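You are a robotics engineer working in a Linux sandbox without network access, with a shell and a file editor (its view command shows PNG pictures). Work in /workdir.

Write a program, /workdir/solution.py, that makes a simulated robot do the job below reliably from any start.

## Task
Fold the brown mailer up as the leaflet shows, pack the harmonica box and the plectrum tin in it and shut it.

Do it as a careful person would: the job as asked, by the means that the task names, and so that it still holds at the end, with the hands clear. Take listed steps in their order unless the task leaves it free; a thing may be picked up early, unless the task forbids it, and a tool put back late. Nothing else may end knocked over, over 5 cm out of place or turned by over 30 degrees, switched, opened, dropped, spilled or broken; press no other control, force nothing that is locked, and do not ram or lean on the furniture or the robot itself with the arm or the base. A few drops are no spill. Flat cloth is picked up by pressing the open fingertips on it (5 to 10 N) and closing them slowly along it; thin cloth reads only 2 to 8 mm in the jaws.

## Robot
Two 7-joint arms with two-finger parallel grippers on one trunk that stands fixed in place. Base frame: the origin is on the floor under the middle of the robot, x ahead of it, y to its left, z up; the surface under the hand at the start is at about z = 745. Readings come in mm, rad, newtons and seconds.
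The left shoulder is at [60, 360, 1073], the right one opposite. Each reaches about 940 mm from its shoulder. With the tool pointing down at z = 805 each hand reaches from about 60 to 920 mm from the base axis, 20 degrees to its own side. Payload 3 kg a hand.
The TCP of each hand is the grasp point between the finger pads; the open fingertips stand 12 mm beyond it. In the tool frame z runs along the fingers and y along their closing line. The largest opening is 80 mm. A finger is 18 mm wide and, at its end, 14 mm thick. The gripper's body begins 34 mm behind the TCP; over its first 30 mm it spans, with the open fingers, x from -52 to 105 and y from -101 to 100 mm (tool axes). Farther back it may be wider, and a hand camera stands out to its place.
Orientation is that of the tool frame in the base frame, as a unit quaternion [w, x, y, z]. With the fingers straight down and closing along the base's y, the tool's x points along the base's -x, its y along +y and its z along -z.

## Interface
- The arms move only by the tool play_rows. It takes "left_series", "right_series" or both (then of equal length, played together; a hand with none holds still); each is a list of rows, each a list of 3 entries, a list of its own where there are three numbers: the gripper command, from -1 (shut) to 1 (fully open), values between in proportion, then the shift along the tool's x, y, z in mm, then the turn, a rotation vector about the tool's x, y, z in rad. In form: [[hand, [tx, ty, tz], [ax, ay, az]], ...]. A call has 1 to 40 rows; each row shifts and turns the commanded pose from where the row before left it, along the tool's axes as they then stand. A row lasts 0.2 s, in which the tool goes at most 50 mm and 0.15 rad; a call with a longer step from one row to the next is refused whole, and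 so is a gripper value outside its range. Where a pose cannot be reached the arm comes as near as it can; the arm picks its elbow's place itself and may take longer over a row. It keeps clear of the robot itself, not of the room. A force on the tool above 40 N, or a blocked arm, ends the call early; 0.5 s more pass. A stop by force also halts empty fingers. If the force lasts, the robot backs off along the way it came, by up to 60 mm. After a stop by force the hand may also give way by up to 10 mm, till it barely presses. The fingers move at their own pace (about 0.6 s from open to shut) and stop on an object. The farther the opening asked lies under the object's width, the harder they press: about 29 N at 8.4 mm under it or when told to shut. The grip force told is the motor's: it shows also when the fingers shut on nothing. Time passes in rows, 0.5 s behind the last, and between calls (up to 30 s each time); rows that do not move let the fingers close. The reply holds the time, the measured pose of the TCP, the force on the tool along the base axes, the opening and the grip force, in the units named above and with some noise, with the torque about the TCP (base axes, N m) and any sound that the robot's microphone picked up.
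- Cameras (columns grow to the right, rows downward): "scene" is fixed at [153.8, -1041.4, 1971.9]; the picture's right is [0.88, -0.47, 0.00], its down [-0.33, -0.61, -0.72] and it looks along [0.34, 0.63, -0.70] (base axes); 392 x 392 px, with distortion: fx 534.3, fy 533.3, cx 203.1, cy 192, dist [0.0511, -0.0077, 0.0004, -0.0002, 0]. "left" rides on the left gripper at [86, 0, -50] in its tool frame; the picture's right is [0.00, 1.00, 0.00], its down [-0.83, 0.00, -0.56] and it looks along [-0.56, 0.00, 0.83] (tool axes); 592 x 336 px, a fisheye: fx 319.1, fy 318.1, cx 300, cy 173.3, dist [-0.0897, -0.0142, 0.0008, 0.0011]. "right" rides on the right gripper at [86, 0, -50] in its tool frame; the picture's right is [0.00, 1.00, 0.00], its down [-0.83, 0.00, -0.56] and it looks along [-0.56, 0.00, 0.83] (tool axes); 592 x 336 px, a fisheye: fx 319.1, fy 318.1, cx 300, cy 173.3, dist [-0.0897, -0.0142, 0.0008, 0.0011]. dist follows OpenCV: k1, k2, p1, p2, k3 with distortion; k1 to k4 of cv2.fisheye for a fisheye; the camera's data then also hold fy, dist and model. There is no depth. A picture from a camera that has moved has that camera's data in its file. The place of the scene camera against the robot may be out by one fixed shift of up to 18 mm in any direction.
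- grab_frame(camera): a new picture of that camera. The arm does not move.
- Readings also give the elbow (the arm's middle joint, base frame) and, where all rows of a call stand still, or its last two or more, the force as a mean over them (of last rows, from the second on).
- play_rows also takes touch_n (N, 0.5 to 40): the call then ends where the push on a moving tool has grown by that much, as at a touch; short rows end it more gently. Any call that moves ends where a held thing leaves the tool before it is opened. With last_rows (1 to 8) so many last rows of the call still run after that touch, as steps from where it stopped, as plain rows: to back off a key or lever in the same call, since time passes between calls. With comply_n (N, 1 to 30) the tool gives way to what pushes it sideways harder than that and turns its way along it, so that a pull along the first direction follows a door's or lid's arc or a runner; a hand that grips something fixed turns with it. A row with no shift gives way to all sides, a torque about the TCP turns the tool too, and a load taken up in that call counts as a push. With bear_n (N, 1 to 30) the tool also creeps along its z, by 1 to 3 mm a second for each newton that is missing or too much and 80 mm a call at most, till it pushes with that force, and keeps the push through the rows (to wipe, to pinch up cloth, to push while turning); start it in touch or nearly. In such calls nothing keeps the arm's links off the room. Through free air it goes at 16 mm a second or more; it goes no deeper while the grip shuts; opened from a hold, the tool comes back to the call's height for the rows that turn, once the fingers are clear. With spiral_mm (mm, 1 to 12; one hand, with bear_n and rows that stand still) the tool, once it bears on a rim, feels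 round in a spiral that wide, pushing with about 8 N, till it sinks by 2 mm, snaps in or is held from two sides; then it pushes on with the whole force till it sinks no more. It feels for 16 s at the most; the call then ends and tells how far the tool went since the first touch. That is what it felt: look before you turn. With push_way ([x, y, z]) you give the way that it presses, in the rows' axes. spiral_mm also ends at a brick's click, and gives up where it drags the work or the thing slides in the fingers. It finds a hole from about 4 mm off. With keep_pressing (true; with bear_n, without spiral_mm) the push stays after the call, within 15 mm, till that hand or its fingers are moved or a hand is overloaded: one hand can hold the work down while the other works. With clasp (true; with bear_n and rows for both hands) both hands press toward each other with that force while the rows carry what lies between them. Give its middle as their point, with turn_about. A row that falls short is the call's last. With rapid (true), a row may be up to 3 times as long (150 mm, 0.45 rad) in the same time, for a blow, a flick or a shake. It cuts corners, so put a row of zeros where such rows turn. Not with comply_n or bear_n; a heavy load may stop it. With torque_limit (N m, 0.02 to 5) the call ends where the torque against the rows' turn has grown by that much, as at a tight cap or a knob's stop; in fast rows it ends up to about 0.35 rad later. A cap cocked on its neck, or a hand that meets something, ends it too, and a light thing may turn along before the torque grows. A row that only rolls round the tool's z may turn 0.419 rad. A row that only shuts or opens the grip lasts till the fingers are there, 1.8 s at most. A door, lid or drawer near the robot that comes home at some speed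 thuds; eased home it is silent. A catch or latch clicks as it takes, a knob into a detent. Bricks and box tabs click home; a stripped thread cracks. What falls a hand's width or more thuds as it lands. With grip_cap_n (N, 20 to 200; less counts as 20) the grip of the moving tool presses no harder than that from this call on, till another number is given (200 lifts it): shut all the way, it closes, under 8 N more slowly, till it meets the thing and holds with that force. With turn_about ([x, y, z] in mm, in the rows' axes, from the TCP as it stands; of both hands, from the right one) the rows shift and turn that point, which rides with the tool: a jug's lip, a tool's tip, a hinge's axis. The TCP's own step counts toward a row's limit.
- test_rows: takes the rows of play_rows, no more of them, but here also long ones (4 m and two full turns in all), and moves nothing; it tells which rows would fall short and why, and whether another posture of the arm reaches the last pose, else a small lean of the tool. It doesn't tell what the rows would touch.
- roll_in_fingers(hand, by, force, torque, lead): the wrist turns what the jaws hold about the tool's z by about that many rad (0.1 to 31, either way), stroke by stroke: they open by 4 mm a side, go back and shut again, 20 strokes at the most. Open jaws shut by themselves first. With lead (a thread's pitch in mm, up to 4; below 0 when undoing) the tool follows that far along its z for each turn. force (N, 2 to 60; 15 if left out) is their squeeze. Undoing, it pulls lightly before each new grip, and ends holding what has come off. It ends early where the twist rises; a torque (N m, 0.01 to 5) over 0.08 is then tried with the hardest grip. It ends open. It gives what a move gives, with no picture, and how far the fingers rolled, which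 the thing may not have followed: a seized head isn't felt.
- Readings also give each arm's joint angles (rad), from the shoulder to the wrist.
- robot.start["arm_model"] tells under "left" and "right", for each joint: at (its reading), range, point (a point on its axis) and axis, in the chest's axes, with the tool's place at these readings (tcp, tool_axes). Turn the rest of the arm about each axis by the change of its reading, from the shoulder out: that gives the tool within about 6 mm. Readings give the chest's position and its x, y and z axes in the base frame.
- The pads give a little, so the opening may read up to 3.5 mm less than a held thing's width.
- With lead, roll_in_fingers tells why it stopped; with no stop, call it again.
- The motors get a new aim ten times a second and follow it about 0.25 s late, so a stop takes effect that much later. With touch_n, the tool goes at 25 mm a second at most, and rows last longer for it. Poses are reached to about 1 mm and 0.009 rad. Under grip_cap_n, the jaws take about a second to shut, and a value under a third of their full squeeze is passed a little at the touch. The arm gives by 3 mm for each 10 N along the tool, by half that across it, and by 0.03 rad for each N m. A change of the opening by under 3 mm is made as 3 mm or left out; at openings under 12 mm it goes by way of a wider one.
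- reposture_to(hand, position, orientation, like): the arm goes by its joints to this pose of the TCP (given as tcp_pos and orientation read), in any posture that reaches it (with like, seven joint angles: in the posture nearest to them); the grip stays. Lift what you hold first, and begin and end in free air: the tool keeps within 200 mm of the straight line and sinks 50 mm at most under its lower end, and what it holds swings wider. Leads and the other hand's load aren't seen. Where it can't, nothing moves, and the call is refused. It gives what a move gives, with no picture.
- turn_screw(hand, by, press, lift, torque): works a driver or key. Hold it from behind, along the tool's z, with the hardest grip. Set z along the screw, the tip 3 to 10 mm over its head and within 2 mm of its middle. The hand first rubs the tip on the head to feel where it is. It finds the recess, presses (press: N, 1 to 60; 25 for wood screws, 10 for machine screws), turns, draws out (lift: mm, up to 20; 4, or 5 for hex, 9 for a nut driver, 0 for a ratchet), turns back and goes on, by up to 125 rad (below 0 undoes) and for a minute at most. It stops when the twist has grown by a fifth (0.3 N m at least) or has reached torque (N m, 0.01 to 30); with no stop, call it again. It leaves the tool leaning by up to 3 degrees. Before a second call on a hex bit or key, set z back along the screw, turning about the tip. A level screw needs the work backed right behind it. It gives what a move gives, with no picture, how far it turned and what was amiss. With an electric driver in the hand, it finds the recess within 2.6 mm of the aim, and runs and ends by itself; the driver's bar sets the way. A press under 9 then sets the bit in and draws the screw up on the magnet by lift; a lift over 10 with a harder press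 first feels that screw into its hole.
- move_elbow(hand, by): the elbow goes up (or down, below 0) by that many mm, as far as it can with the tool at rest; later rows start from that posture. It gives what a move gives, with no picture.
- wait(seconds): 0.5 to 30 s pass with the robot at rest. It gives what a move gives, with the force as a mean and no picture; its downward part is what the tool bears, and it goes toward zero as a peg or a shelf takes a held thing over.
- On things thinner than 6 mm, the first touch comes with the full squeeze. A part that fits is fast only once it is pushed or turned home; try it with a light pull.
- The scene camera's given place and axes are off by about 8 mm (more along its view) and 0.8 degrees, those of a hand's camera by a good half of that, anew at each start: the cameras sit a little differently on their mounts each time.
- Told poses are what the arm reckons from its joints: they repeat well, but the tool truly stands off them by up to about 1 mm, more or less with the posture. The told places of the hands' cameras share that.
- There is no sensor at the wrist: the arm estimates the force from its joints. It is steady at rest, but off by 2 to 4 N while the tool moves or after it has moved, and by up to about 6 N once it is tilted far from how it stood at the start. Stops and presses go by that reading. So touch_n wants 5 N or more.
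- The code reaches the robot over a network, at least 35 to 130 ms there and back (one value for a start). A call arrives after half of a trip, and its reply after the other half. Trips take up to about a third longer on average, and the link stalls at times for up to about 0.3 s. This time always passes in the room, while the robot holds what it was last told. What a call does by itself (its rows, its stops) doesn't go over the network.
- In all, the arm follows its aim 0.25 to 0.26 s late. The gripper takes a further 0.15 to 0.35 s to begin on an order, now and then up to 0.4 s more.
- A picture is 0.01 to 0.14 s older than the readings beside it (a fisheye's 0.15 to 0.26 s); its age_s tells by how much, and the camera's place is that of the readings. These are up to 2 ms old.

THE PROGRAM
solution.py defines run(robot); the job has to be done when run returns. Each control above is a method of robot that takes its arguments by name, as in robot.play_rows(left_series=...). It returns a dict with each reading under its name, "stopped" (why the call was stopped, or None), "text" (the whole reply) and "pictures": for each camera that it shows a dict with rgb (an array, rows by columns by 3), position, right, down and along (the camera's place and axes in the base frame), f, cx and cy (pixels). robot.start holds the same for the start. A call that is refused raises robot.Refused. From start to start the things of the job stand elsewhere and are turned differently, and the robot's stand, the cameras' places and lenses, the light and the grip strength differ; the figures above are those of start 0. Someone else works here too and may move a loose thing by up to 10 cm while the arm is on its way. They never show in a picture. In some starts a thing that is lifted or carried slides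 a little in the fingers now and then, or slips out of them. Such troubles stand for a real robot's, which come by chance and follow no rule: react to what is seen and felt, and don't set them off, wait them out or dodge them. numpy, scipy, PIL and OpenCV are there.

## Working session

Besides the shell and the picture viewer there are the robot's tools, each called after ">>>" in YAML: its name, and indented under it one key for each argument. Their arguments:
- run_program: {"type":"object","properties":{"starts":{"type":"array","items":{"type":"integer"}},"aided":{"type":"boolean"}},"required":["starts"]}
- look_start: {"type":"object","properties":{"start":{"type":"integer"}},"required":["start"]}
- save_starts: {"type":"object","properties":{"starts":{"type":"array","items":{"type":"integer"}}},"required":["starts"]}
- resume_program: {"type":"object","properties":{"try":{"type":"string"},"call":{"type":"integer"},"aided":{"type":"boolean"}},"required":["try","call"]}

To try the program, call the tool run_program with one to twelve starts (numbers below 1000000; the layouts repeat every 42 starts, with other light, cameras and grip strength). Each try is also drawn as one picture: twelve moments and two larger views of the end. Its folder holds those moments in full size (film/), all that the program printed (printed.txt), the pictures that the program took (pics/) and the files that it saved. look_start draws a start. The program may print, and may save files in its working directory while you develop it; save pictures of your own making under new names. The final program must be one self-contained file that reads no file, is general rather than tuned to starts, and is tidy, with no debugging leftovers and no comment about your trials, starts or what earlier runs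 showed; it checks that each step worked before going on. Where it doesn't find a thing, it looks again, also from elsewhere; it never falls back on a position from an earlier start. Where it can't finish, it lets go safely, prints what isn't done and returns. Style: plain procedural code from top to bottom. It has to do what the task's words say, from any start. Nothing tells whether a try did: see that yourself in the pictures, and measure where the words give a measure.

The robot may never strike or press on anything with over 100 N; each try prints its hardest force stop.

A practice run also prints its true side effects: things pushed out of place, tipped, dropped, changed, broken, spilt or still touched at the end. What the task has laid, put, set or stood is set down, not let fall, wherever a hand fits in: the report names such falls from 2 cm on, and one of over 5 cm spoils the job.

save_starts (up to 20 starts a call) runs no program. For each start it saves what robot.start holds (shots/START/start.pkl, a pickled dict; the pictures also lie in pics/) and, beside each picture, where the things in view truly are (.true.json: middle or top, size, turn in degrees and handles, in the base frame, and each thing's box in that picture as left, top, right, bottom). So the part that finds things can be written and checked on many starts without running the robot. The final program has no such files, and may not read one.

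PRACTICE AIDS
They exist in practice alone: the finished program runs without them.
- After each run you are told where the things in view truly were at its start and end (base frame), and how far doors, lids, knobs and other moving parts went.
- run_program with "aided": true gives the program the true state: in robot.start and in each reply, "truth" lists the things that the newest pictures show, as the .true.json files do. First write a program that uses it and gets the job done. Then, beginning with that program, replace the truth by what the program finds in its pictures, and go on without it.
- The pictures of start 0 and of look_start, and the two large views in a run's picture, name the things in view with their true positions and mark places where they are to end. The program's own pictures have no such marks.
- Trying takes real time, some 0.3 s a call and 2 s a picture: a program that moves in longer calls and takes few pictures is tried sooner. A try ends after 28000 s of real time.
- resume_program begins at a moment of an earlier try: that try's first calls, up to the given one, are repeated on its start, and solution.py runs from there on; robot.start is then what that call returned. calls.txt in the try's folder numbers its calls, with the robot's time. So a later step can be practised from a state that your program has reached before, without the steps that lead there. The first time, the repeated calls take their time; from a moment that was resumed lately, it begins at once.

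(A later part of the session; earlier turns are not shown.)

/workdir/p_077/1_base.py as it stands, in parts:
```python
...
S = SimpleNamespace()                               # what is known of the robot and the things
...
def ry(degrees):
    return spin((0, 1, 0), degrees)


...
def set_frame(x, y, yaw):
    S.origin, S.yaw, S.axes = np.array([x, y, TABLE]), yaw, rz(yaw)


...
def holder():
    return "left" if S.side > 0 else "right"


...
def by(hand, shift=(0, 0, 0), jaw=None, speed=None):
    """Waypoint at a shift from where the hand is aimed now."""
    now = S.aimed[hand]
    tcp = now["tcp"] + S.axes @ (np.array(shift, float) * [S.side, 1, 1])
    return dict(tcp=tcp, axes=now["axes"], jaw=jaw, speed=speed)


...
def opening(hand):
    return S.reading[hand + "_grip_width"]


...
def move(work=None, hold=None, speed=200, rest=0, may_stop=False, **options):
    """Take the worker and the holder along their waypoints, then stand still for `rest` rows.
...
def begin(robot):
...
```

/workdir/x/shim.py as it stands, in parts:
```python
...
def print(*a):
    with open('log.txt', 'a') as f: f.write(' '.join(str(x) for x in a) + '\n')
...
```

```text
truly, at the end (base frame, mm): brown mailer left wall top middle [455.0, -20.0, 810.0], turned to 88.6 degrees (shut 90.0, open 0.0); brown mailer right wall top middle [469.0, -189.0, 810.0], turned to 87.5 degrees (shut 90.0, open 0.0); brown mailer left lid wing middle [456.0, -29.0, 786.0], turned to 93.0 degrees (shut 90.0, open 0.0); brown mailer left outer wall middle [455.0, -16.0, 778.0], turned to 89.6 degrees (shut 90.0, open 0.0); brown mailer right lid wing middle [468.0, -179.0, 786.0], turned to 94.3 degrees (shut 90.0, open 0.0); brown mailer right outer wall middle [469.0, -193.0, 778.0], turned to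 89.6 degrees (shut 90.0, open 0.0); brown mailer left inner wall middle [456.0, -23.0, 779.0], turned to 90.8 degrees (shut 90.0, open 0.0); brown mailer right inner wall middle [469.0, -186.0, 779.0], turned to 91.9 degrees (shut 90.0, open 0.0); brown mailer lid middle [462.0, -104.0, 809.0], turned to 88.9 degrees (shut 90.0, open 0.0); brown mailer tuck flap middle [408.0, -109.0, 781.0], turned to 90.7 degrees (shut 90.0, open 0.0); brown mailer front wall middle [405.0, -109.0, 778.0], turned to 89.2 degrees (shut 90.0, open 0.0); brown mailer back wall middle [518.0, -100.0, 778.0], turned to 91.1 degrees (shut 90.0, open 0.0); reel nut middle [390.0, -505.0, 752.0], turned -90.0 degrees; reel table middle [465.0, -520.0, 752.0], turned -90.0 degrees; empty reel middle [590.0, -552.0, 750.0], turned -90.0 degrees; guide roller middle [475.0, -600.0, 754.0], turned -90.0 degrees
truly, parts that move: brown mailer left inner wall turns from 90 (shut) to 0 (open) degrees: 0 at the start, -0.5 to 106.1 on the way, 90.8 at the end; brown mailer left wall top turns from 90 (shut) to 0 (open) degrees: 0 at the start, -0.5 to 99.3 on the way, 88.6 at the end; brown mailer left outer wall turns from 90 (shut) to 0 (open) degrees: -0 at the start, -1.9 to 90.5 on the way, 89.6 at the end; brown mailer right lid wing turns from 90 (shut) to 0 (open) degrees: 0 at the start, 0 to 172 on the way, 94.3 at the end; brown mailer left back ear turns from 90 (shut) to 0 (open) degrees: 0 at the start, -0.7 to 170.4 on the way, 89.5 at the end; brown mailer right back ear turns from 90 (shut) to 0 (open) degrees: 0 at the start, -0.8 to 169.4 on the way, 89.5 at the end; brown mailer left lid wing turns from 90 (shut) to 0 (open) degrees: 0 at the start, 0 to 172 on the way, 93 at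 the end; brown mailer left front ear turns from 90 (shut) to 0 (open) degrees: -0 at the start, -0 to 153.7 on the way, 89.5 at the end
The mailer is folded, packed and shut.

start 340155: the program ran to its end; ended at 732 s after 319 calls; force stops 0; side effects: none; picture: runs/077_start340155/film.png
truly, at the start (base frame, mm): brown mailer middle [442.0, -113.0, 746.0], turned -89.0 degrees; harmonica box middle [640.0, 246.0, 756.0], turned 41.0 degrees; brown mailer inside top [446.0, -113.0, 748.0], turned -89.0 degrees; plectrum tin middle [765.0, -233.0, 754.0], turned 1.0 degrees; brown mailer right wall top middle [445.0, -268.0, 746.0], turned to 0.0 degrees (shut 90.0, open 0.0); brown mailer right outer wall middle [444.0, -233.0, 746.0], turned to -0.0 degrees (shut 90.0, open 0.0); brown mailer right inner wall middle [445.0, -302.0, 746.0], turned to 0.0 degrees (shut 90.0, open 0.0); brown mailer right back ear middle [530.0, -221.0, 746.0], turned to 0.0 degrees (shut 90.0, open 0.0); brown mailer right front ear middle [357.0, -224.0, 746.0], turned to -0.0 degrees (shut 90.0, open 0.0); brown mailer left inner wall middle [438.0, 76.0, 746.0], turned to 0.0 degrees (shut 90.0, open 0.0); brown mailer left back ear middle [526.0, -1.0, 746.0], turned to 0.0 degrees (shut 90.0, open 0.0); brown mailer left wall top middle [439.0, 42.0, 746.0], turned to 0.0 degrees (shut 90.0, open 0.0); brown mailer back wall middle [530.0, -111.0, 746.0], turned to -0.0 degrees (shut 90.0, open 0.0); brown mailer front wall middle [354.0, -114.0, 746.0], turned to 0.0 degrees (shut 90.0, open 0.0); brown mailer right lid wing middle [618.0, -210.0, 746.0], turned to 0.0 degrees (shut 90.0, open 0.0); brown mailer left lid wing middle [614.0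, -9.0, 746.0], turned to 0.0 degrees (shut 90.0, open 0.0)
truly, at the end (base frame, mm): brown mailer left wall top middle [460.0, 10.0, 810.0], turned to 89.6 degrees (shut 90.0, open 0.0); brown mailer right wall top middle [468.0, -160.0, 810.0], turned to 88.0 degrees (shut 90.0, open 0.0); brown mailer left lid wing middle [460.0, 0.0, 786.0], turned to 93.5 degrees (shut 90.0, open 0.0); brown mailer left outer wall middle [460.0, 13.0, 778.0], turned to 89.6 degrees (shut 90.0, open 0.0); brown mailer right lid wing middle [468.0, -150.0, 786.0], turned to 94.2 degrees (shut 90.0, open 0.0); brown mailer left inner wall middle [460.0, 6.0, 779.0], turned to 89.7 degrees (shut 90.0, open 0.0); brown mailer right outer wall middle [468.0, -164.0, 778.0], turned to 89.6 degrees (shut 90.0, open 0.0); brown mailer right inner wall middle [468.0, -156.0, 779.0], turned to 91.4 degrees (shut 90.0, open 0.0); brown mailer lid middle [464.0, -75.0, 809.0], turned to 89.2 degrees (shut 90.0, open 0.0); brown mailer tuck flap middle [410.0, -78.0, 781.0], turned to 90.5 degrees (shut 90.0, open 0.0); brown mailer front wall middle [407.0, -78.0, 778.0], turned to 89.2 degrees (shut 90.0, open 0.0); brown mailer back wall middle [520.0, -72.0, 778.0], turned to 91.1 degrees (shut 90.0, open 0.0); reel nut middle [390.0, -455.0, 752.0], turned -90.0 degrees; reel table middle [465.0, -470.0, 752.0], turned -90.0 degrees; playback head middle [340.0, -535.0, 765.0], turned -90.0 degrees; empty reel middle [590.0, -502.0, 750.0], turned -90.0 degrees
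truly, parts that move: brown mailer right wall top turns from 90 (shut) to 0 (open) degrees: 0 at the start, -0.7 to 91.4 on the way, 88 at the end; brown mailer right outer wall turns from 90 (shut) to 0 (open) degrees: -0 at the start, -2.7 to 90.5 on the way, 89.6 at the end; brown mailer right inner wall turns from 90 (shut) to 0 (open) degrees: 0 at the start, -0.5 to 112.5 on the way, 91.4 at the end; brown mailer right back ear turns from 90 (shut) to 0 (open) degrees: 0 at the start, -0.7 to 171.6 on the way, 89.5 at the end; brown mailer right front ear turns from 90 (shut) to 0 (open) degrees: -0 at the start, -0 to 151.6 on the way, 89.5 at the end; brown mailer left inner wall turns from 90 (shut) to 0 (open) degrees: 0 at the start, -0.7 to 103.6 on the way, 89.7 at the end; brown mailer left back ear turns from 90 (shut) to 0 (open) degrees: 0 at the start, -0.6 to 171.2 on the way, 89.5 at the end; brown mailer left wall top turns from 90 (shut) to 0 (open) degrees: 0 at the start, -1 to 99.2 on the way, 89.6 at the end
The mailer is folded, packed and shut.

start 116877: the program ran to its end; ended at 658 s after 292 calls; force stops 0; side effects: none; picture: runs/077_start116877/film.png
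truly, at the start (base frame, mm): brown mailer middle [499.0, -9.0, 746.0], turned -116.0 degrees; harmonica box middle [673.0, 273.0, 756.0], turned 27.0 degrees; brown mailer inside top [502.0, -11.0, 748.0], turned -116.0 degrees; plectrum tin middle [672.0, -296.0, 754.0], turned -151.0 degrees; brown mailer right lid wing middle [611.0, -177.0, 746.0], turned to 0.0 degrees (shut 90.0, open 0.0); brown mailer right back ear middle [528.0, -146.0, 746.0], turned to 0.0 degrees (shut 90.0, open 0.0); brown mailer right wall top middle [430.0, -148.0, 746.0], turned to 0.0 degrees (shut 90.0, open 0.0); brown mailer right outer wall middle [446.0, -117.0, 746.0], turned to -0.0 degrees (shut 90.0, open 0.0); brown mailer right inner wall middle [415.0, -179.0, 746.0], turned to 0.0 degrees (shut 90.0, open 0.0); brown mailer lid middle [655.0, -86.0, 746.0], turned to -0.0 degrees (shut 90.0, open 0.0); brown mailer back wall middle [578.0, -48.0, 746.0], turned to -0.0 degrees (shut 90.0, open 0.0); brown mailer tuck flap middle [729.0, -123.0, 746.0], turned to -0.0 degrees (shut 90.0, open 0.0); reel nut middle [490.0, -405.0, 752.0], turned -90.0 degrees; reel table middle [565.0, -420.0, 752.0], turned -90.0 degrees; brown mailer left inner wall middle [583.0, 160.0, 746.0], turned to 0.0 degrees (shut 90.0, open 0.0); brown mailer right front ear middle [373.0, -69.0, 746.0], turned to -0.0 degrees (shut 90.0, open 0.0)
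truly, at the end (base frame, mm): brown mailer left wall top middle [485.0, 84.0, 810.0], turned to 88.5 degrees (shut 90.0, open 0.0); brown mailer right wall top middle [478.0, -86.0, 810.0], turned to 87.9 degrees (shut 90.0, open 0.0); brown mailer left lid wing middle [485.0, 74.0, 785.0], turned to 94.7 degrees (shut 90.0, open 0.0); brown mailer left outer wall middle [485.0, 87.0, 778.0], turned to 89.6 degrees (shut 90.0, open 0.0); brown mailer left inner wall middle [485.0, 80.0, 779.0], turned to 90.9 degrees (shut 90.0, open 0.0); brown mailer right lid wing middle [479.0, -77.0, 785.0], turned to 93.4 degrees (shut 90.0, open 0.0); brown mailer right outer wall middle [477.0, -90.0, 778.0], turned to 89.6 degrees (shut 90.0, open 0.0); brown mailer right inner wall middle [478.0, -83.0, 779.0], turned to 91.5 degrees (shut 90.0, open 0.0); brown mailer lid middle [482.0, -1.0, 808.0], turned to 90.5 degrees (shut 90.0, open 0.0); brown mailer tuck flap middle [427.0, 1.0, 778.0], turned to 89.2 degrees (shut 90.0, open 0.0); brown mailer front wall middle [424.0, 1.0, 778.0], turned to 89.2 degrees (shut 90.0, open 0.0); brown mailer back wall middle [537.0, -4.0, 778.0], turned to 91.1 degrees (shut 90.0, open 0.0); reel nut middle [490.0, -405.0, 752.0], turned -90.0 degrees; reel table middle [565.0, -420.0, 752.0], turned -90.0 degrees; playback head middle [440.0, -485.0, 765.0], turned -90.0 degrees; roller cap middle [510.0, -500.0, 751.0], turned -90.0 degrees
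truly, parts that move: brown mailer right lid wing turns from 90 (shut) to 0 (open) degrees: 0 at the start, 0 to 172 on the way, 93.4 at the end; brown mailer right back ear turns from 90 (shut) to 0 (open) degrees: 0 at the start, -1.1 to 172 on the way, 89.5 at the end; brown mailer right wall top turns from 90 (shut) to 0 (open) degrees: 0 at the start, -0.1 to 90.7 on the way, 87.9 at the end; brown mailer right outer wall turns from 90 (shut) to 0 (open) degrees: -0 at the start, -0 to 90.5 on the way, 89.6 at the end; brown mailer right inner wall turns from 90 (shut) to 0 (open) degrees: 0 at the start, 0 to 112.3 on the way, 91.5 at the end; brown mailer lid turns from 90 (shut) to 0 (open) degrees: -0 at the start, -106 to 90.5 on the way, 90.5 at the end; brown mailer back wall turns from 90 (shut) to 0 (open) degrees: -0 at the start, -3.2 to 135.2 on the way, 91.1 at the end; brown mailer tuck flap turns from 90 (shut) to 0 (open) degrees: -0 at the start, -3 to 110.3 on the way, 89.2 at the end
The mailer is folded, packed and shut.

start 794742: the program ran to its end; ended at 736 s after 328 calls; force stops 0; side effects: none; picture: runs/077_start794742/film.png
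truly, at the start (base frame, mm): brown mailer middle [519.0, -75.0, 746.0], turned -70.0 degrees; harmonica box middle [705.0, 155.0, 756.0], turned -171.0 degrees; brown mailer inside top [523.0, -74.0, 748.0], turned -70.0 degrees; plectrum tin middle [721.0, -270.0, 754.0], turned -59.0 degrees; brown mailer right inner wall middle [585.0, -252.0, 746.0], turned to 0.0 degrees (shut 90.0, open 0.0); brown mailer right wall top middle [573.0, -220.0, 746.0], turned to 0.0 degrees (shut 90.0, open 0.0); reel nut middle [490.0, -455.0, 752.0], turned -90.0 degrees; brown mailer right front ear middle [476.0, -208.0, 746.0], turned to -0.0 degrees (shut 90.0, open 0.0); brown mailer right outer wall middle [561.0, -187.0, 746.0], turned to -0.0 degrees (shut 90.0, open 0.0); reel table middle [565.0, -470.0, 752.0], turned -90.0 degrees; brown mailer right back ear middle [638.0, -148.0, 746.0], turned to 0.0 degrees (shut 90.0, open 0.0); playback head middle [440.0, -535.0, 765.0], turned -90.0 degrees; guide roller middle [575.0, -550.0, 754.0], turned -90.0 degrees; roller cap middle [510.0, -550.0, 751.0], turned -90.0 degrees; brown mailer left lid wing middle [648.0, 80.0, 746.0], turned to 0.0 degrees (shut 90.0, open 0.0); empty reel middle [690.0, -502.0, 750.0], turned -90.0 degrees
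truly, at the end (base frame, mm): brown mailer left wall top middle [476.0, 84.0, 810.0], turned to 88.8 degrees (shut 90.0, open 0.0); brown mailer right wall top middle [480.0, -86.0, 810.0], turned to 88.6 degrees (shut 90.0, open 0.0); brown mailer left lid wing middle [477.0, 74.0, 785.0], turned to 93.9 degrees (shut 90.0, open 0.0); brown mailer left outer wall middle [476.0, 88.0, 778.0], turned to 89.6 degrees (shut 90.0, open 0.0); brown mailer right lid wing middle [480.0, -77.0, 785.0], turned to 92.9 degrees (shut 90.0, open 0.0); brown mailer left inner wall middle [476.0, 80.0, 779.0], turned to 90.6 degrees (shut 90.0, open 0.0); brown mailer right outer wall middle [480.0, -90.0, 778.0], turned to 89.6 degrees (shut 90.0, open 0.0); brown mailer right inner wall middle [479.0, -82.0, 779.0], turned to 90.8 degrees (shut 90.0, open 0.0); brown mailer lid middle [478.0, -1.0, 809.0], turned to 89.8 degrees (shut 90.0, open 0.0); brown mailer tuck flap middle [424.0, -2.0, 780.0], turned to 89.8 degrees (shut 90.0, open 0.0); brown mailer front wall middle [421.0, -2.0, 778.0], turned to 89.1 degrees (shut 90.0, open 0.0); brown mailer back wall middle [534.0, 0.0, 778.0], turned to 91.1 degrees (shut 90.0, open 0.0); reel nut middle [490.0, -455.0, 752.0], turned -90.0 degrees; reel table middle [565.0, -470.0, 752.0], turned -90.0 degrees; playback head middle [440.0, -535.0, 765.0], turned -90.0 degrees; roller cap middle [510.0, -550.0, 751.0], turned -90.0 degrees
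truly, parts that move: brown mailer right inner wall turns from 90 (shut) to 0 (open) degrees: 0 at the start, -0.8 to 107.5 on the way, 90.8 at the end; brown mailer right wall top turns from 90 (shut) to 0 (open) degrees: 0 at the start, -1 to 98.9 on the way, 88.6 at the end; brown mailer right front ear turns from 90 (shut) to 0 (open) degrees: -0 at the start, -0 to 152.7 on the way, 89.5 at the end; brown mailer right outer wall turns from 90 (shut) to 0 (open) degrees: -0 at the start, -3.2 to 90.5 on the way, 89.6 at the end; brown mailer right back ear turns from 90 (shut) to 0 (open) degrees: 0 at the start, -0.7 to 170.4 on the way, 89.5 at the end; brown mailer left lid wing turns from 90 (shut) to 0 (open) degrees: 0 at the start, -0.1 to 172 on the way, 93.9 at the end; brown mailer front wall turns from 90 (shut) to 0 (open) degrees: 0 at the start, -7.2 to 123.9 on the way, 89.1 at the end; brown mailer left inner wall turns from 90 (shut) to 0 (open) degrees: 0 at the start, -0.5 to 109.9 on the way, 90.6 at the end
The mailer is folded, packed and shut.

start 417426: the program ran to its end; ended at 765 s after 338 calls; force stops 0; side effects: none; picture: runs/077_start417426/film.png
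truly, at the start (base frame, mm): brown mailer middle [469.0, 6.0, 746.0], turned -92.0 degrees; harmonica box middle [598.0, 214.0, 756.0], turned -112.0 degrees; brown mailer inside top [473.0, 6.0, 748.0], turned -92.0 degrees; plectrum tin middle [643.0, -279.0, 754.0], turned -165.0 degrees; brown mailer left lid wing middle [647.0, 100.0, 746.0], turned to 0.0 degrees (shut 90.0, open 0.0); brown mailer right back ear middle [552.0, -107.0, 746.0], turned to 0.0 degrees (shut 90.0, open 0.0); brown mailer right lid wing middle [640.0, -100.0, 746.0], turned to 0.0 degrees (shut 90.0, open 0.0); brown mailer right inner wall middle [462.0, -183.0, 746.0], turned to 0.0 degrees (shut 90.0, open 0.0); brown mailer left back ear middle [559.0, 113.0, 746.0], turned to 0.0 degrees (shut 90.0, open 0.0); brown mailer right wall top middle [463.0, -149.0, 746.0], turned to -0.0 degrees (shut 90.0, open 0.0); brown mailer left inner wall middle [475.0, 195.0, 746.0], turned to 0.0 degrees (shut 90.0, open 0.0); brown mailer right outer wall middle [465.0, -114.0, 746.0], turned to -0.0 degrees (shut 90.0, open 0.0); brown mailer left wall top middle [474.0, 161.0, 746.0], turned to 0.0 degrees (shut 90.0, open 0.0); leaflet middle [850.0, 29.0, 878.0], turned -91.0 degrees; empty reel middle [590.0, -452.0, 750.0], turned -90.0 degrees; brown mailer left outer wall middle [473.0, 126.0, 746.0], turned to -0.0 degrees (shut 90.0, open 0.0)
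truly, at the end (base frame, mm): brown mailer left wall top middle [458.0, 171.0, 810.0], turned to 88.2 degrees (shut 90.0, open 0.0); brown mailer right wall top middle [468.0, 1.0, 810.0], turned to 87.5 degrees (shut 90.0, open 0.0); brown mailer left lid wing middle [459.0, 161.0, 786.0], turned to 93.5 degrees (shut 90.0, open 0.0); brown mailer left outer wall middle [458.0, 174.0, 778.0], turned to 89.6 degrees (shut 90.0, open 0.0); brown mailer left inner wall middle [458.0, 167.0, 779.0], turned to 91.2 degrees (shut 90.0, open 0.0); brown mailer right lid wing middle [468.0, 10.0, 786.0], turned to 94.1 degrees (shut 90.0, open 0.0); brown mailer right outer wall middle [469.0, -3.0, 778.0], turned to 89.6 degrees (shut 90.0, open 0.0); brown mailer right inner wall middle [468.0, 4.0, 779.0], turned to 91.8 degrees (shut 90.0, open 0.0); brown mailer lid middle [463.0, 86.0, 809.0], turned to 89.6 degrees (shut 90.0, open 0.0); brown mailer tuck flap middle [409.0, 82.0, 780.0], turned to 90.0 degrees (shut 90.0, open 0.0); brown mailer front wall middle [406.0, 82.0, 778.0], turned to 89.2 degrees (shut 90.0, open 0.0); brown mailer back wall middle [519.0, 89.0, 778.0], turned to 91.1 degrees (shut 90.0, open 0.0); reel table middle [465.0, -420.0, 752.0], turned -90.0 degrees
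truly, parts that move: brown mailer left lid wing turns from 90 (shut) to 0 (open) degrees: 0 at the start, -0.4 to 172 on the way, 93.5 at the end; brown mailer right back ear turns from 90 (shut) to 0 (open) degrees: 0 at the start, -0.7 to 169.6 on the way, 89.5 at the end; brown mailer right lid wing turns from 90 (shut) to 0 (open) degrees: 0 at the start, 0 to 172 on the way, 94.1 at the end; brown mailer right inner wall turns from 90 (shut) to 0 (open) degrees: 0 at the start, 0 to 113.1 on the way, 91.8 at the end; brown mailer left back ear turns from 90 (shut) to 0 (open) degrees: 0 at the start, -0.7 to 171.1 on the way, 89.5 at the end; brown mailer right wall top turns from 90 (shut) to 0 (open) degrees: -0 at the start, -0.1 to 90.7 on the way, 87.5 at the end; brown mailer left inner wall turns from 90 (shut) to 0 (open) degrees: 0 at the start, 0 to 109.6 on the way, 91.2 at the end; brown mailer right outer wall turns from 90 (shut) to 0 (open) degrees: -0 at the start, -1.8 to 90.5 on the way, 89.6 at the end
The mailer is folded, packed and shut.

start 727005: the program ran to its end; ended at 677 s after 310 calls; force stops 0; side effects: none; picture: runs/077_start727005/film.png
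truly, at the start (base frame, mm): brown mailer middle [536.0, 157.0, 746.0], turned -78.0 degrees; harmonica box middle [707.0, 374.0, 756.0], turned -4.0 degrees; brown mailer inside top [540.0, 158.0, 748.0], turned -78.0 degrees; plectrum tin middle [751.0, -166.0, 754.0], turned -129.0 degrees; brown mailer left outer wall middle [511.0, 275.0, 746.0], turned to -0.0 degrees (shut 90.0, open 0.0); brown mailer left wall top middle [504.0, 309.0, 746.0], turned to 0.0 degrees (shut 90.0, open 0.0); brown mailer left inner wall middle [496.0, 342.0, 746.0], turned to 0.0 degrees (shut 90.0, open 0.0); brown mailer left back ear middle [598.0, 283.0, 746.0], turned to 0.0 degrees (shut 90.0, open 0.0); brown mailer left front ear middle [428.0, 247.0, 746.0], turned to -0.0 degrees (shut 90.0, open 0.0); brown mailer back wall middle [622.0, 176.0, 746.0], turned to -0.0 degrees (shut 90.0, open 0.0); brown mailer front wall middle [450.0, 139.0, 746.0], turned to 0.0 degrees (shut 90.0, open 0.0); brown mailer left lid wing middle [686.0, 292.0, 746.0], turned to 0.0 degrees (shut 90.0, open 0.0); brown mailer right inner wall middle [575.0, -28.0, 746.0], turned to 0.0 degrees (shut 90.0, open 0.0); reel table middle [565.0, -320.0, 752.0], turned -90.0 degrees; brown mailer right wall top middle [568.0, 6.0, 746.0], turned to 0.0 degrees (shut 90.0, open 0.0); reel nut middle [490.0, -305.0, 752.0], turned -90.0 degrees
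truly, at the end (base frame, mm): brown mailer left wall top middle [475.0, 189.0, 810.0], turned to 88.9 degrees (shut 90.0, open 0.0); brown mailer right wall top middle [479.0, 19.0, 810.0], turned to 87.9 degrees (shut 90.0, open 0.0); brown mailer left lid wing middle [476.0, 179.0, 786.0], turned to 93.9 degrees (shut 90.0, open 0.0); brown mailer right lid wing middle [479.0, 28.0, 786.0], turned to 93.9 degrees (shut 90.0, open 0.0); brown mailer left outer wall middle [475.0, 192.0, 778.0], turned to 89.6 degrees (shut 90.0, open 0.0); brown mailer right outer wall middle [479.0, 15.0, 778.0], turned to 89.6 degrees (shut 90.0, open 0.0); brown mailer left inner wall middle [475.0, 185.0, 779.0], turned to 90.4 degrees (shut 90.0, open 0.0); brown mailer right inner wall middle [479.0, 22.0, 779.0], turned to 91.5 degrees (shut 90.0, open 0.0); brown mailer lid middle [478.0, 104.0, 809.0], turned to 89.1 degrees (shut 90.0, open 0.0); brown mailer tuck flap middle [423.0, 103.0, 781.0], turned to 90.5 degrees (shut 90.0, open 0.0); brown mailer front wall middle [420.0, 103.0, 778.0], turned to 89.2 degrees (shut 90.0, open 0.0); brown mailer back wall middle [533.0, 105.0, 778.0], turned to 91.1 degrees (shut 90.0, open 0.0); reel nut middle [490.0, -305.0, 752.0], turned -90.0 degrees; reel table middle [565.0, -320.0, 752.0], turned -90.0 degrees; playback head middle [440.0, -385.0, 765.0], turned -90.0 degrees; roller cap middle [510.0, -400.0, 751.0], turned -90.0 degrees
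truly, parts that move: brown mailer left outer wall turns from 90 (shut) to 0 (open) degrees: -0 at the start, -2.8 to 90.5 on the way, 89.6 at the end; brown mailer left wall top turns from 90 (shut) to 0 (open) degrees: 0 at the start, -0.7 to 99.1 on the way, 88.9 at the end; brown mailer left inner wall turns from 90 (shut) to 0 (open) degrees: 0 at the start, -0.5 to 105.8 on the way, 90.4 at the end; brown mailer left back ear turns from 90 (shut) to 0 (open) degrees: 0 at the start, -1 to 172 on the way, 89.5 at the end; brown mailer left front ear turns from 90 (shut) to 0 (open) degrees: -0 at the start, -0 to 154 on the way, 89.5 at the end; brown mailer back wall turns from 90 (shut) to 0 (open) degrees: -0 at the start, -2.4 to 135.2 on the way, 91.1 at the end; brown mailer front wall turns from 90 (shut) to 0 (open) degrees: 0 at the start, -5.6 to 122.1 on the way, 89.2 at the end; brown mailer left lid wing turns from 90 (shut) to 0 (open) degrees: 0 at the start, -0.2 to 172 on the way, 93.9 at the end
The mailer is folded, packed and shut.

start 685583: the program ran to its end; ended at 701 s after 309 calls; force stops 0; side effects: none; picture: runs/077_start685583/film.png
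truly, at the start (base frame, mm): brown mailer middle [565.0, 7.0, 746.0], turned -108.0 degrees; harmonica box middle [808.0, 171.0, 756.0], turned -96.0 degrees; brown mailer inside top [569.0, 6.0, 748.0], turned -108.0 degrees; plectrum tin middle [824.0, -276.0, 754.0], turned 84.0 degrees; screw middle [490.0, -695.0, 759.0], turned -90.0 degrees; screw middle [490.0, -655.0, 759.0], turned -90.0 degrees; brown mailer left inner wall middle [624.0, 187.0, 746.0], turned to 0.0 degrees (shut 90.0, open 0.0); record head middle [490.0, -615.0, 765.0], turned -90.0 degrees; head cover middle [555.0, -810.0, 762.0], turned -90.0 degrees; cross screwdriver middle [488.0, -860.0, 760.0], turned -90.0 degrees; brown mailer left wall top middle [613.0, 155.0, 746.0], turned to 0.0 degrees (shut 90.0, open 0.0); head holder middle [490.0, -615.0, 752.0], turned -90.0 degrees; erase head middle [490.0, -575.0, 765.0], turned -90.0 degrees; brown mailer left front ear middle [517.0, 139.0, 746.0], turned to -0.0 degrees (shut 90.0, open 0.0); brown mailer left outer wall middle [602.0, 121.0, 746.0], turned to -0.0 degrees (shut 90.0, open 0.0); playback head middle [490.0, -535.0, 765.0], turned -90.0 degrees
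truly, at the end (base frame, mm): brown mailer left wall top middle [523.0, 95.0, 810.0], turned to 88.9 degrees (shut 90.0, open 0.0); brown mailer right wall top middle [530.0, -75.0, 810.0], turned to 88.1 degrees (shut 90.0, open 0.0); brown mailer left lid wing middle [524.0, 86.0, 785.0], turned to 93.9 degrees (shut 90.0, open 0.0); brown mailer left outer wall middle [523.0, 99.0, 778.0], turned to 89.6 degrees (shut 90.0, open 0.0); brown mailer right lid wing middle [530.0, -65.0, 785.0], turned to 94.1 degrees (shut 90.0, open 0.0); brown mailer right outer wall middle [530.0, -78.0, 778.0], turned to 89.6 degrees (shut 90.0, open 0.0); brown mailer left inner wall middle [523.0, 92.0, 779.0], turned to 90.5 degrees (shut 90.0, open 0.0); brown mailer right inner wall middle [530.0, -71.0, 779.0], turned to 91.2 degrees (shut 90.0, open 0.0); brown mailer lid middle [527.0, 10.0, 809.0], turned to 89.8 degrees (shut 90.0, open 0.0); brown mailer tuck flap middle [473.0, 8.0, 780.0], turned to 89.8 degrees (shut 90.0, open 0.0); brown mailer front wall middle [470.0, 8.0, 778.0], turned to 89.2 degrees (shut 90.0, open 0.0); brown mailer back wall middle [582.0, 13.0, 778.0], turned to 91.0 degrees (shut 90.0, open 0.0); reel nut middle [540.0, -455.0, 752.0], turned -90.0 degrees; reel table middle [615.0, -470.0, 752.0], turned -90.0 degrees
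truly, parts that move: brown mailer left inner wall turns from 90 (shut) to 0 (open) degrees: 0 at the start, 0 to 104.8 on the way, 90.5 at the end; brown mailer left wall top turns from 90 (shut) to 0 (open) degrees: 0 at the start, -0.1 to 99.2 on the way, 88.9 at the end; brown mailer left front ear turns from 90 (shut) to 0 (open) degrees: -0 at the start, -0 to 155.4 on the way, 89.5 at the end; brown mailer left outer wall turns from 90 (shut) to 0 (open) degrees: -0 at the start, -1.6 to 90.5 on the way, 89.6 at the end; brown mailer right inner wall turns from 90 (shut) to 0 (open) degrees: 0 at the start, -13.9 to 108.8 on the way, 91.2 at the end; brown mailer right wall top turns from 90 (shut) to 0 (open) degrees: 0 at the start, -13.3 to 92.9 on the way, 88.1 at the end; brown mailer right front ear turns from 90 (shut) to 0 (open) degrees: -0 at the start, -0 to 152.8 on the way, 89.5 at the end; brown mailer right outer wall turns from 90 (shut) to 0 (open) degrees: -0 at the start, -0.4 to 90.5 on the way, 89.6 at the end
The mailer is folded, packed and shut.
```

```bash
cd /workdir; ls runs/077_start346092 runs/077_start346092/film; ls runs/077_start346092/pics | tail -12; cat rc; sed -n 160,212p runs/077_start346092/calls.txt | cut -c1-160 | paste - - -
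```

```text
runs/077_start346092:
calls.txt
film
film.png
pics
printed.txt
solution.py

runs/077_start346092/film:
00_0s.png
01_23s.png
02_51s.png
03_79s.png
04_104s.png
05_136s.png
06_161s.png
07_203s.png
08_257s.png
09_324s.png
10_406s.png
11_492s.png
136_left.json
136_left.png
149_right.json
149_right.png
177_right.json
177_right.png
184_left.json
184_left.png
185_right.json
185_right.png
188_left.json
188_left.png
#!/usr/bin/env python3
"""rc RUN_startS from to [ref call]: per-move record in the mailer frame of the reference call"""
import sys,pickle,glob,numpy as np
from scipy.spatial.transform import Rotation as Rot
np.set_printoptions(suppress=True,precision=1,linewidth=220)
d=glob.glob('/workdir/runs/*%s'%sys.argv[1])[-1]; rec=pickle.load(open(d+'/rec.pkl','rb')); a,b=map(int,sys.argv[2:4]); J='j' in sys.argv
SH={'front wall':'F','back wall':'B','lid':'L','tuck flap':'T'}
for s in ('left','right'):
    for n,c in (('front ear','fe'),('back ear','be'),('lid wing','w'),('outer wall','o'),('wall top','t'),('inner wall','i')): SH[s+' '+n]=s[0]+c
m=[e for e in rec if e['call']<=a][-1]['T']['brown mailer']; Q=Rot.from_euler('z',m['yaw'],degrees=True).as_matrix(); O=np.array([*m['centre'][:2],745]); old={}
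print('frame',O,m['yaw'])
for e in rec:
    ang={SH[k]:v['now'] for k,v in e['T'].items() if k in SH}
    if a<=e['call']<=b:
        r=e['r']; s='%d %.0fs'%(e['call'],r['time_s'])
        for h in ('left','right'):
            R=Rot.from_quat(np.roll(r[h+'_orientation'],-1)).as_matrix(); tip=Q.T@(np.array(r[h+'_tcp_pos'])+12*R[:,2]-O); F=Q.T@r[h+'_wrist_force']
            s+=' %s(%d,%d,%d)w%.0f'%(h[0],*np.round(tip),r[h+'_grip_width'])+(' F%d,%d,%d'%tuple(np.round(F)) if np.linalg.norm(F)>6 else '')
            if J: s+=str(np.array(r[h+'_joint angles']))
        m=e['T']['brown mailer']; c=Q.T@(np.array(m['centre'])-O)
        s+=' M%d,%d,%d y%d t%d '%(*np.round(c),m['yaw'],m['tilt'])+' '.join('%s=%.0f'%(k,v) for k,v in ang.items() if abs(v-old.get(k,0))>2)
        print(s)
    if e['call']>=a: old.update({k:v for k,v in ang.items() if abs(v-old.get(k,0))>2})
160 377.5 s play_rows	161 380.7 s play_rows	162 382.1 s play_rows
163 383.4 s play_rows	164 384.6 s play_rows	165 387.8 s play_rows
166 389.0 s play_rows	167 391.0 s play_rows	168 392.8 s play_rows
169 395.0 s play_rows	170 397.0 s play_rows	171 401.3 s play_rows
172 405.5 s play_rows	173 407.1 s play_rows	174 409.4 s play_rows
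175 411.4 s play_rows	176 413.4 s play_rows	177 415.0 s play_rows
178 418.2 s play_rows	179 419.5 s play_rows	180 421.4 s play_rows
181 423.2 s play_rows	182 425.4 s play_rows	183 427.5 s play_rows
184 431.7 s play_rows	185 435.9 s play_rows	186 437.6 s play_rows
187 439.8 s play_rows	188 442.3 s play_rows	189 444.3 s play_rows
190 445.9 s play_rows	191 449.2 s play_rows	192 450.4 s play_rows
193 452.3 s play_rows	194 454.1 s play_rows	195 456.4 s play_rows
196 458.4 s play_rows	197 462.6 s play_rows	198 466.8 s play_rows
199 468.5 s play_rows	200 470.7 s play_rows	201 472.7 s play_rows
202 474.8 s play_rows	203 476.5 s play_rows	204 477.9 s play_rows
205 480.1 s play_rows	206 481.4 s play_rows	207 483.6 s play_rows
208 485.6 s play_rows	209 488.0 s play_rows	210 490.3 s play_rows
211 492.3 s play_rows		
```

View /workdir/runs/077_start346092/film.png

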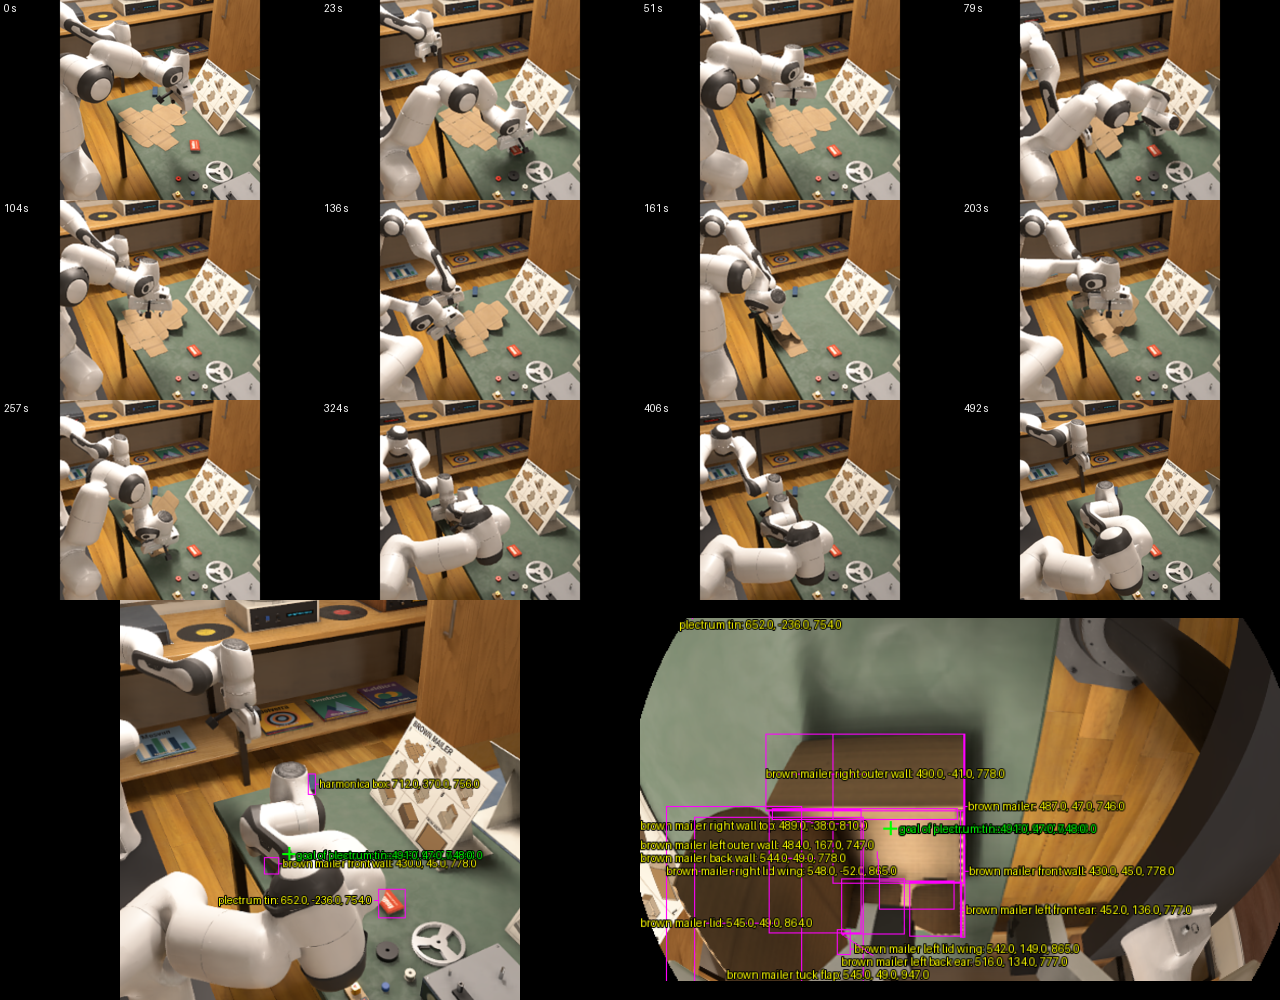

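```bash
cd /workdir && sed -n 128,160p runs/077_start346092/calls.txt | cut -c1-160 | paste - - -; grep -n "def track" -A42 p/2_sight.py
```

```text
128 309.8 s play_rows	129 311.0 s play_rows	130 313.0 s play_rows
131 314.8 s play_rows	132 317.9 s play_rows	133 319.9 s play_rows
134 324.1 s play_rows	135 328.4 s play_rows	136 330.0 s play_rows
137 332.8 s play_rows	138 334.0 s play_rows	139 335.5 s play_rows
140 337.7 s play_rows	141 340.3 s play_rows	142 340.4 s grab_frame
143 343.4 s play_rows	144 345.3 s play_rows	145 347.7 s play_rows
146 351.1 s play_rows	147 353.8 s play_rows	148 353.9 s grab_frame
149 354.3 s grab_frame	150 357.0 s reposture_to	151 360.4 s play_rows
152 360.5 s grab_frame	153 363.3 s play_rows	154 366.1 s play_rows
155 368.1 s reposture_to	156 370.1 s play_rows	157 371.4 s play_rows
158 373.2 s play_rows	159 376.1 s play_rows	160 377.5 s play_rows
309:def track(views, changed):
310-    """Bring the mailer's state up to date. `changed` gives the range of each angle that is in doubt."""
311-    spread = {**dict.fromkeys(list(PANELS)[1:], 4), **dict.fromkeys(changed, 12), "x": 8, "y": 8, "yaw": 3}
312-    sampled = [samples(view, "mailer", (S.mailer["x"], S.mailer["y"]), 330) for view in views]
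313-
314-    def refined(state):
315-        for coarse in (8, 3):
316-            for key, (low, high) in changed.items():
317-                options = [{**state, key: angle} for angle in np.arange(low, high + 1, 5.0)]
318-                state = min(options, key=lambda option: badness(misfits(faces_of("mailer", option), sampled), 6)
319-                            + 4e-5 * abs(option[key] - S.mailer.get(key, 0)))
320-            state, missed = fit("mailer", state, spread, sampled, coarse)
321-        return state, missed
322-
323-    state, missed = refined(S.mailer)
324-    if missed > 0.1:
325-        shifts = range(-100, 101, 25)
326-        guesses = [{**S.mailer, "x": S.mailer["x"] + x, "y": S.mailer["y"] + y, "yaw": S.mailer["yaw"] + yaw}
327-                   for x in shifts for y in shifts for yaw in (-15, 0, 15)]
328-        moved, _ = best_fit("mailer", guesses, dict(x=30, y=30, yaw=15), sampled)
329-        state, missed = min((state, missed), refined(moved), key=lambda result: result[1])
330-    if missed < 0.2:
331-        S.mailer = state
332-    return missed < 0.2
333-
334-
```

```bash
cd /workdir && cat > solution.py <<'EOF'
import numpy as np
def run(robot):
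    r = robot.start
    print({k: r[k] for k in r if k.startswith(('left_', 'right_')) and 'torque' not in k}, r['stopped'])
    for cam in ('left', 'right', 'scene'):
        q = robot.grab_frame(camera=cam)
        print(cam, [(t['name'].replace('brown mailer', ''), t['centre'], t.get('now'), t.get('tilt'), t.get('yaw')) for t in q.get('truth', []) if t['name'] in ('brown mailer', 'brown mailer left inner wall', 'brown mailer front wall', 'brown mailer left outer wall')])
EOF
```

```text
(no output)
```

>>> resume_program:
  try: "077_start346092"
  call: 156
  aided: true

```text
start 346092: the program ran to its end; ended at 371 s after 3 calls; force stops 0; side effects: band mailer front is still touched; picture: runs/078_start346092/film.png
truly, at the start (base frame, mm): brown mailer middle [510.0, 62.0, 746.0], turned -74.0 degrees; harmonica box middle [712.0, 370.0, 756.0], turned -117.0 degrees; brown mailer inside top [514.0, 63.0, 748.0], turned -74.0 degrees; plectrum tin middle [675.0, -204.0, 754.0], turned 63.0 degrees; brown mailer left inner wall middle [458.0, 244.0, 746.0], turned to 0.0 degrees (shut 90.0, open 0.0); brown mailer right inner wall middle [562.0, -120.0, 746.0], turned to 0.0 degrees (shut 90.0, open 0.0); brown mailer left wall top middle [468.0, 211.0, 746.0], turned to 0.0 degrees (shut 90.0, open 0.0); brown mailer left outer wall middle [477.0, 178.0, 746.0], turned to -0.0 degrees (shut 90.0, open 0.0); brown mailer right wall top middle [553.0, -87.0, 746.0], turned to 0.0 degrees (shut 90.0, open 0.0); brown mailer left back ear middle [563.0, 192.0, 746.0], turned to 0.0 degrees (shut 90.0, open 0.0); brown mailer right outer wall middle [543.0, -53.0, 746.0], turned to -0.0 degrees (shut 90.0, open 0.0); brown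 mailer left front ear middle [397.0, 144.0, 746.0], turned to -0.0 degrees (shut 90.0, open 0.0); brown mailer right front ear middle [457.0, -67.0, 746.0], turned to -0.0 degrees (shut 90.0, open 0.0); brown mailer right back ear middle [624.0, -20.0, 746.0], turned to 0.0 degrees (shut 90.0, open 0.0); reel table middle [565.0, -370.0, 752.0], turned -90.0 degrees; reel nut middle [490.0, -355.0, 752.0], turned -90.0 degrees
truly, at the end (base frame, mm): brown mailer middle [487.0, 36.0, 747.0], turned -88.0 degrees; harmonica box middle [712.0, 370.0, 756.0], turned -117.0 degrees; plectrum tin middle [652.0, -236.0, 754.0], turned 90.0 degrees; brown mailer front wall middle [431.0, 35.0, 778.0], turned to 90.0 degrees (shut 90.0, open 0.0); brown mailer right inner wall middle [489.0, -45.0, 779.0], turned to 91.3 degrees (shut 90.0, open 0.0); brown mailer right outer wall middle [489.0, -52.0, 778.0], turned to 89.6 degrees (shut 90.0, open 0.0); brown mailer right wall top middle [489.0, -49.0, 810.0], turned to 88.0 degrees (shut 90.0, open 0.0); brown mailer left inner wall middle [482.0, 225.0, 747.0], turned to 0.0 degrees (shut 90.0, open 0.0); brown mailer left wall top middle [483.0, 191.0, 747.0], turned to -0.1 degrees (shut 90.0, open 0.0); brown mailer back wall middle [543.0, 38.0, 778.0], turned to 90.3 degrees (shut 90.0, open 0.0); brown mailer right lid wing middle [546.0, -62.0, 865.0], turned to 0.0 degrees (shut 90.0, open 0.0); brown mailer lid middle [543.0, 38.0, 864.0], turned to -0.2 degrees (shut 90.0, open 0.0); brown mailer left outer wall middle [484.0, 156.0, 747.0], turned to 0.1 degrees (shut 90.0, open 0.0); brown mailer left front ear middle [453.0, 125.0, 777.0], turned to 78.4 degrees (shut 90.0, open 0.0); brown mailer left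 back ear middle [516.0, 123.0, 777.0], turned to 88.9 degrees (shut 90.0, open 0.0); brown mailer left lid wing middle [540.0, 138.0, 865.0], turned to 0.0 degrees (shut 90.0, open 0.0)
truly, parts that move: brown mailer left inner wall turns from 90 (shut) to 0 (open) degrees: 0 at the start, 0 to 1.5 on the way, 0 at the end; brown mailer right inner wall turns from 90 (shut) to 0 (open) degrees: 0 at the start, -0.7 to 107.3 on the way, 91.3 at the end; brown mailer left wall top turns from 90 (shut) to 0 (open) degrees: 0 at the start, -0.1 to 0.9 on the way, -0.1 at the end; brown mailer left outer wall turns from 90 (shut) to 0 (open) degrees: -0 at the start, -2.3 to 14.7 on the way, 0.1 at the end; brown mailer right wall top turns from 90 (shut) to 0 (open) degrees: 0 at the start, -1 to 92.5 on the way, 88 at the end; brown mailer left back ear turns from 90 (shut) to 0 (open) degrees: 0 at the start, -0.7 to 172 on the way, 88.9 at the end; brown mailer right outer wall turns from 90 (shut) to 0 (open) degrees: -0 at the start, -3 to 90.5 on the way, 89.6 at the end; brown mailer left front ear turns from 90 (shut) to 0 (open) degrees: -0 at the start, -0 to 152.6 on the way, 78.4 at the end
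{'left_tcp_pos': [475.0, 298.3, 787.0], 'left_orientation': [0.079, 0.009, 0.963, -0.258], 'left_wrist_force': [0.5, 0.8, 0.3], 'left_grip_width': 31.8, 'left_gripper_force': 0.0, 'left_joint angles': [-1.646, 1.417, 1.126, 2.55, -1.578, 0.7, 0.737], 'left_elbow': [111.0, 682.0, 1085.9], 'right_tcp_pos': [432.0, -23.3, 789.8], 'right_orientation': [-0.163, 0.696, -0.679, -0.166], 'right_wrist_force': [-0.1, -0.2, 1.4], 'right_grip_width': 3.0, 'right_gripper_force': 19.7, 'right_joint angles': [-0.843, 1.449, 1.194, 2.354, -1.707, 0.749, -0.103], 'right_elbow': [328.0, -545.9, 1082.0]} None
left [('', [487.0, 36.0, 747.0], None, 0, -88.0), (' front wall', [431.0, 35.0, 778.0], 90.0, None, None), (' left inner wall', [482.0, 225.0, 747.0], 0.0, None, None), (' left outer wall', [484.0, 156.0, 747.0], 0.1, None, None)]
right [('', [487.0, 36.0, 747.0], None, 0, -88.0), (' front wall', [431.0, 35.0, 778.0], 90.0, None, None), (' left inner wall', [482.0, 225.0, 747.0], 0.0, None, None), (' left outer wall', [484.0, 156.0, 747.0], 0.1, None, None)]
scene [('', [487.0, 36.0, 747.0], None, 0, -88.0), (' front wall', [431.0, 35.0, 778.0], 90.0, None, None), (' left inner wall', [482.0, 225.0, 747.0], 0.0, None, None), (' left outer wall', [484.0, 156.0, 747.0], 0.1, None, None)]
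```

```bash
cd /workdir && cat p/1_base.py > solution.py && cat >> solution.py <<'EOF'
def run(robot):
    begin(robot); S.side = -1; S.jaw['right'] = 0
    def show(tag):
        q = robot.grab_frame(camera='left'); T = {t['name']: t for t in q['truth']}; m = T['brown mailer']
        print(tag, m['centre'], m['tilt'], m['yaw'], S.reading['right_tcp_pos'], S.reading['right_wrist_force'], S.reading['right_wrist_torque'], opening('right'), S.reading['right_gripper_force'])
        return m
    m = show('start'); set_frame(*m['centre'][:2], m['yaw'])
    level = by(holder(), speed=40)
    print(S.axes.T @ (level['tcp'] - S.origin))
    pivot = S.origin + S.axes @ [-88 * S.side, 0, 0]
    for a in (4, 8, 12, 15, 15, 0, 15):
        tilt = S.axes @ ry(-a * S.side) @ S.axes.T
        move(hold=dict(level, tcp=pivot + tilt @ (level["tcp"] - pivot), axes=tilt @ level["axes"]), rest=1)
        show(a)
EOF
```

```text
(no output)
```

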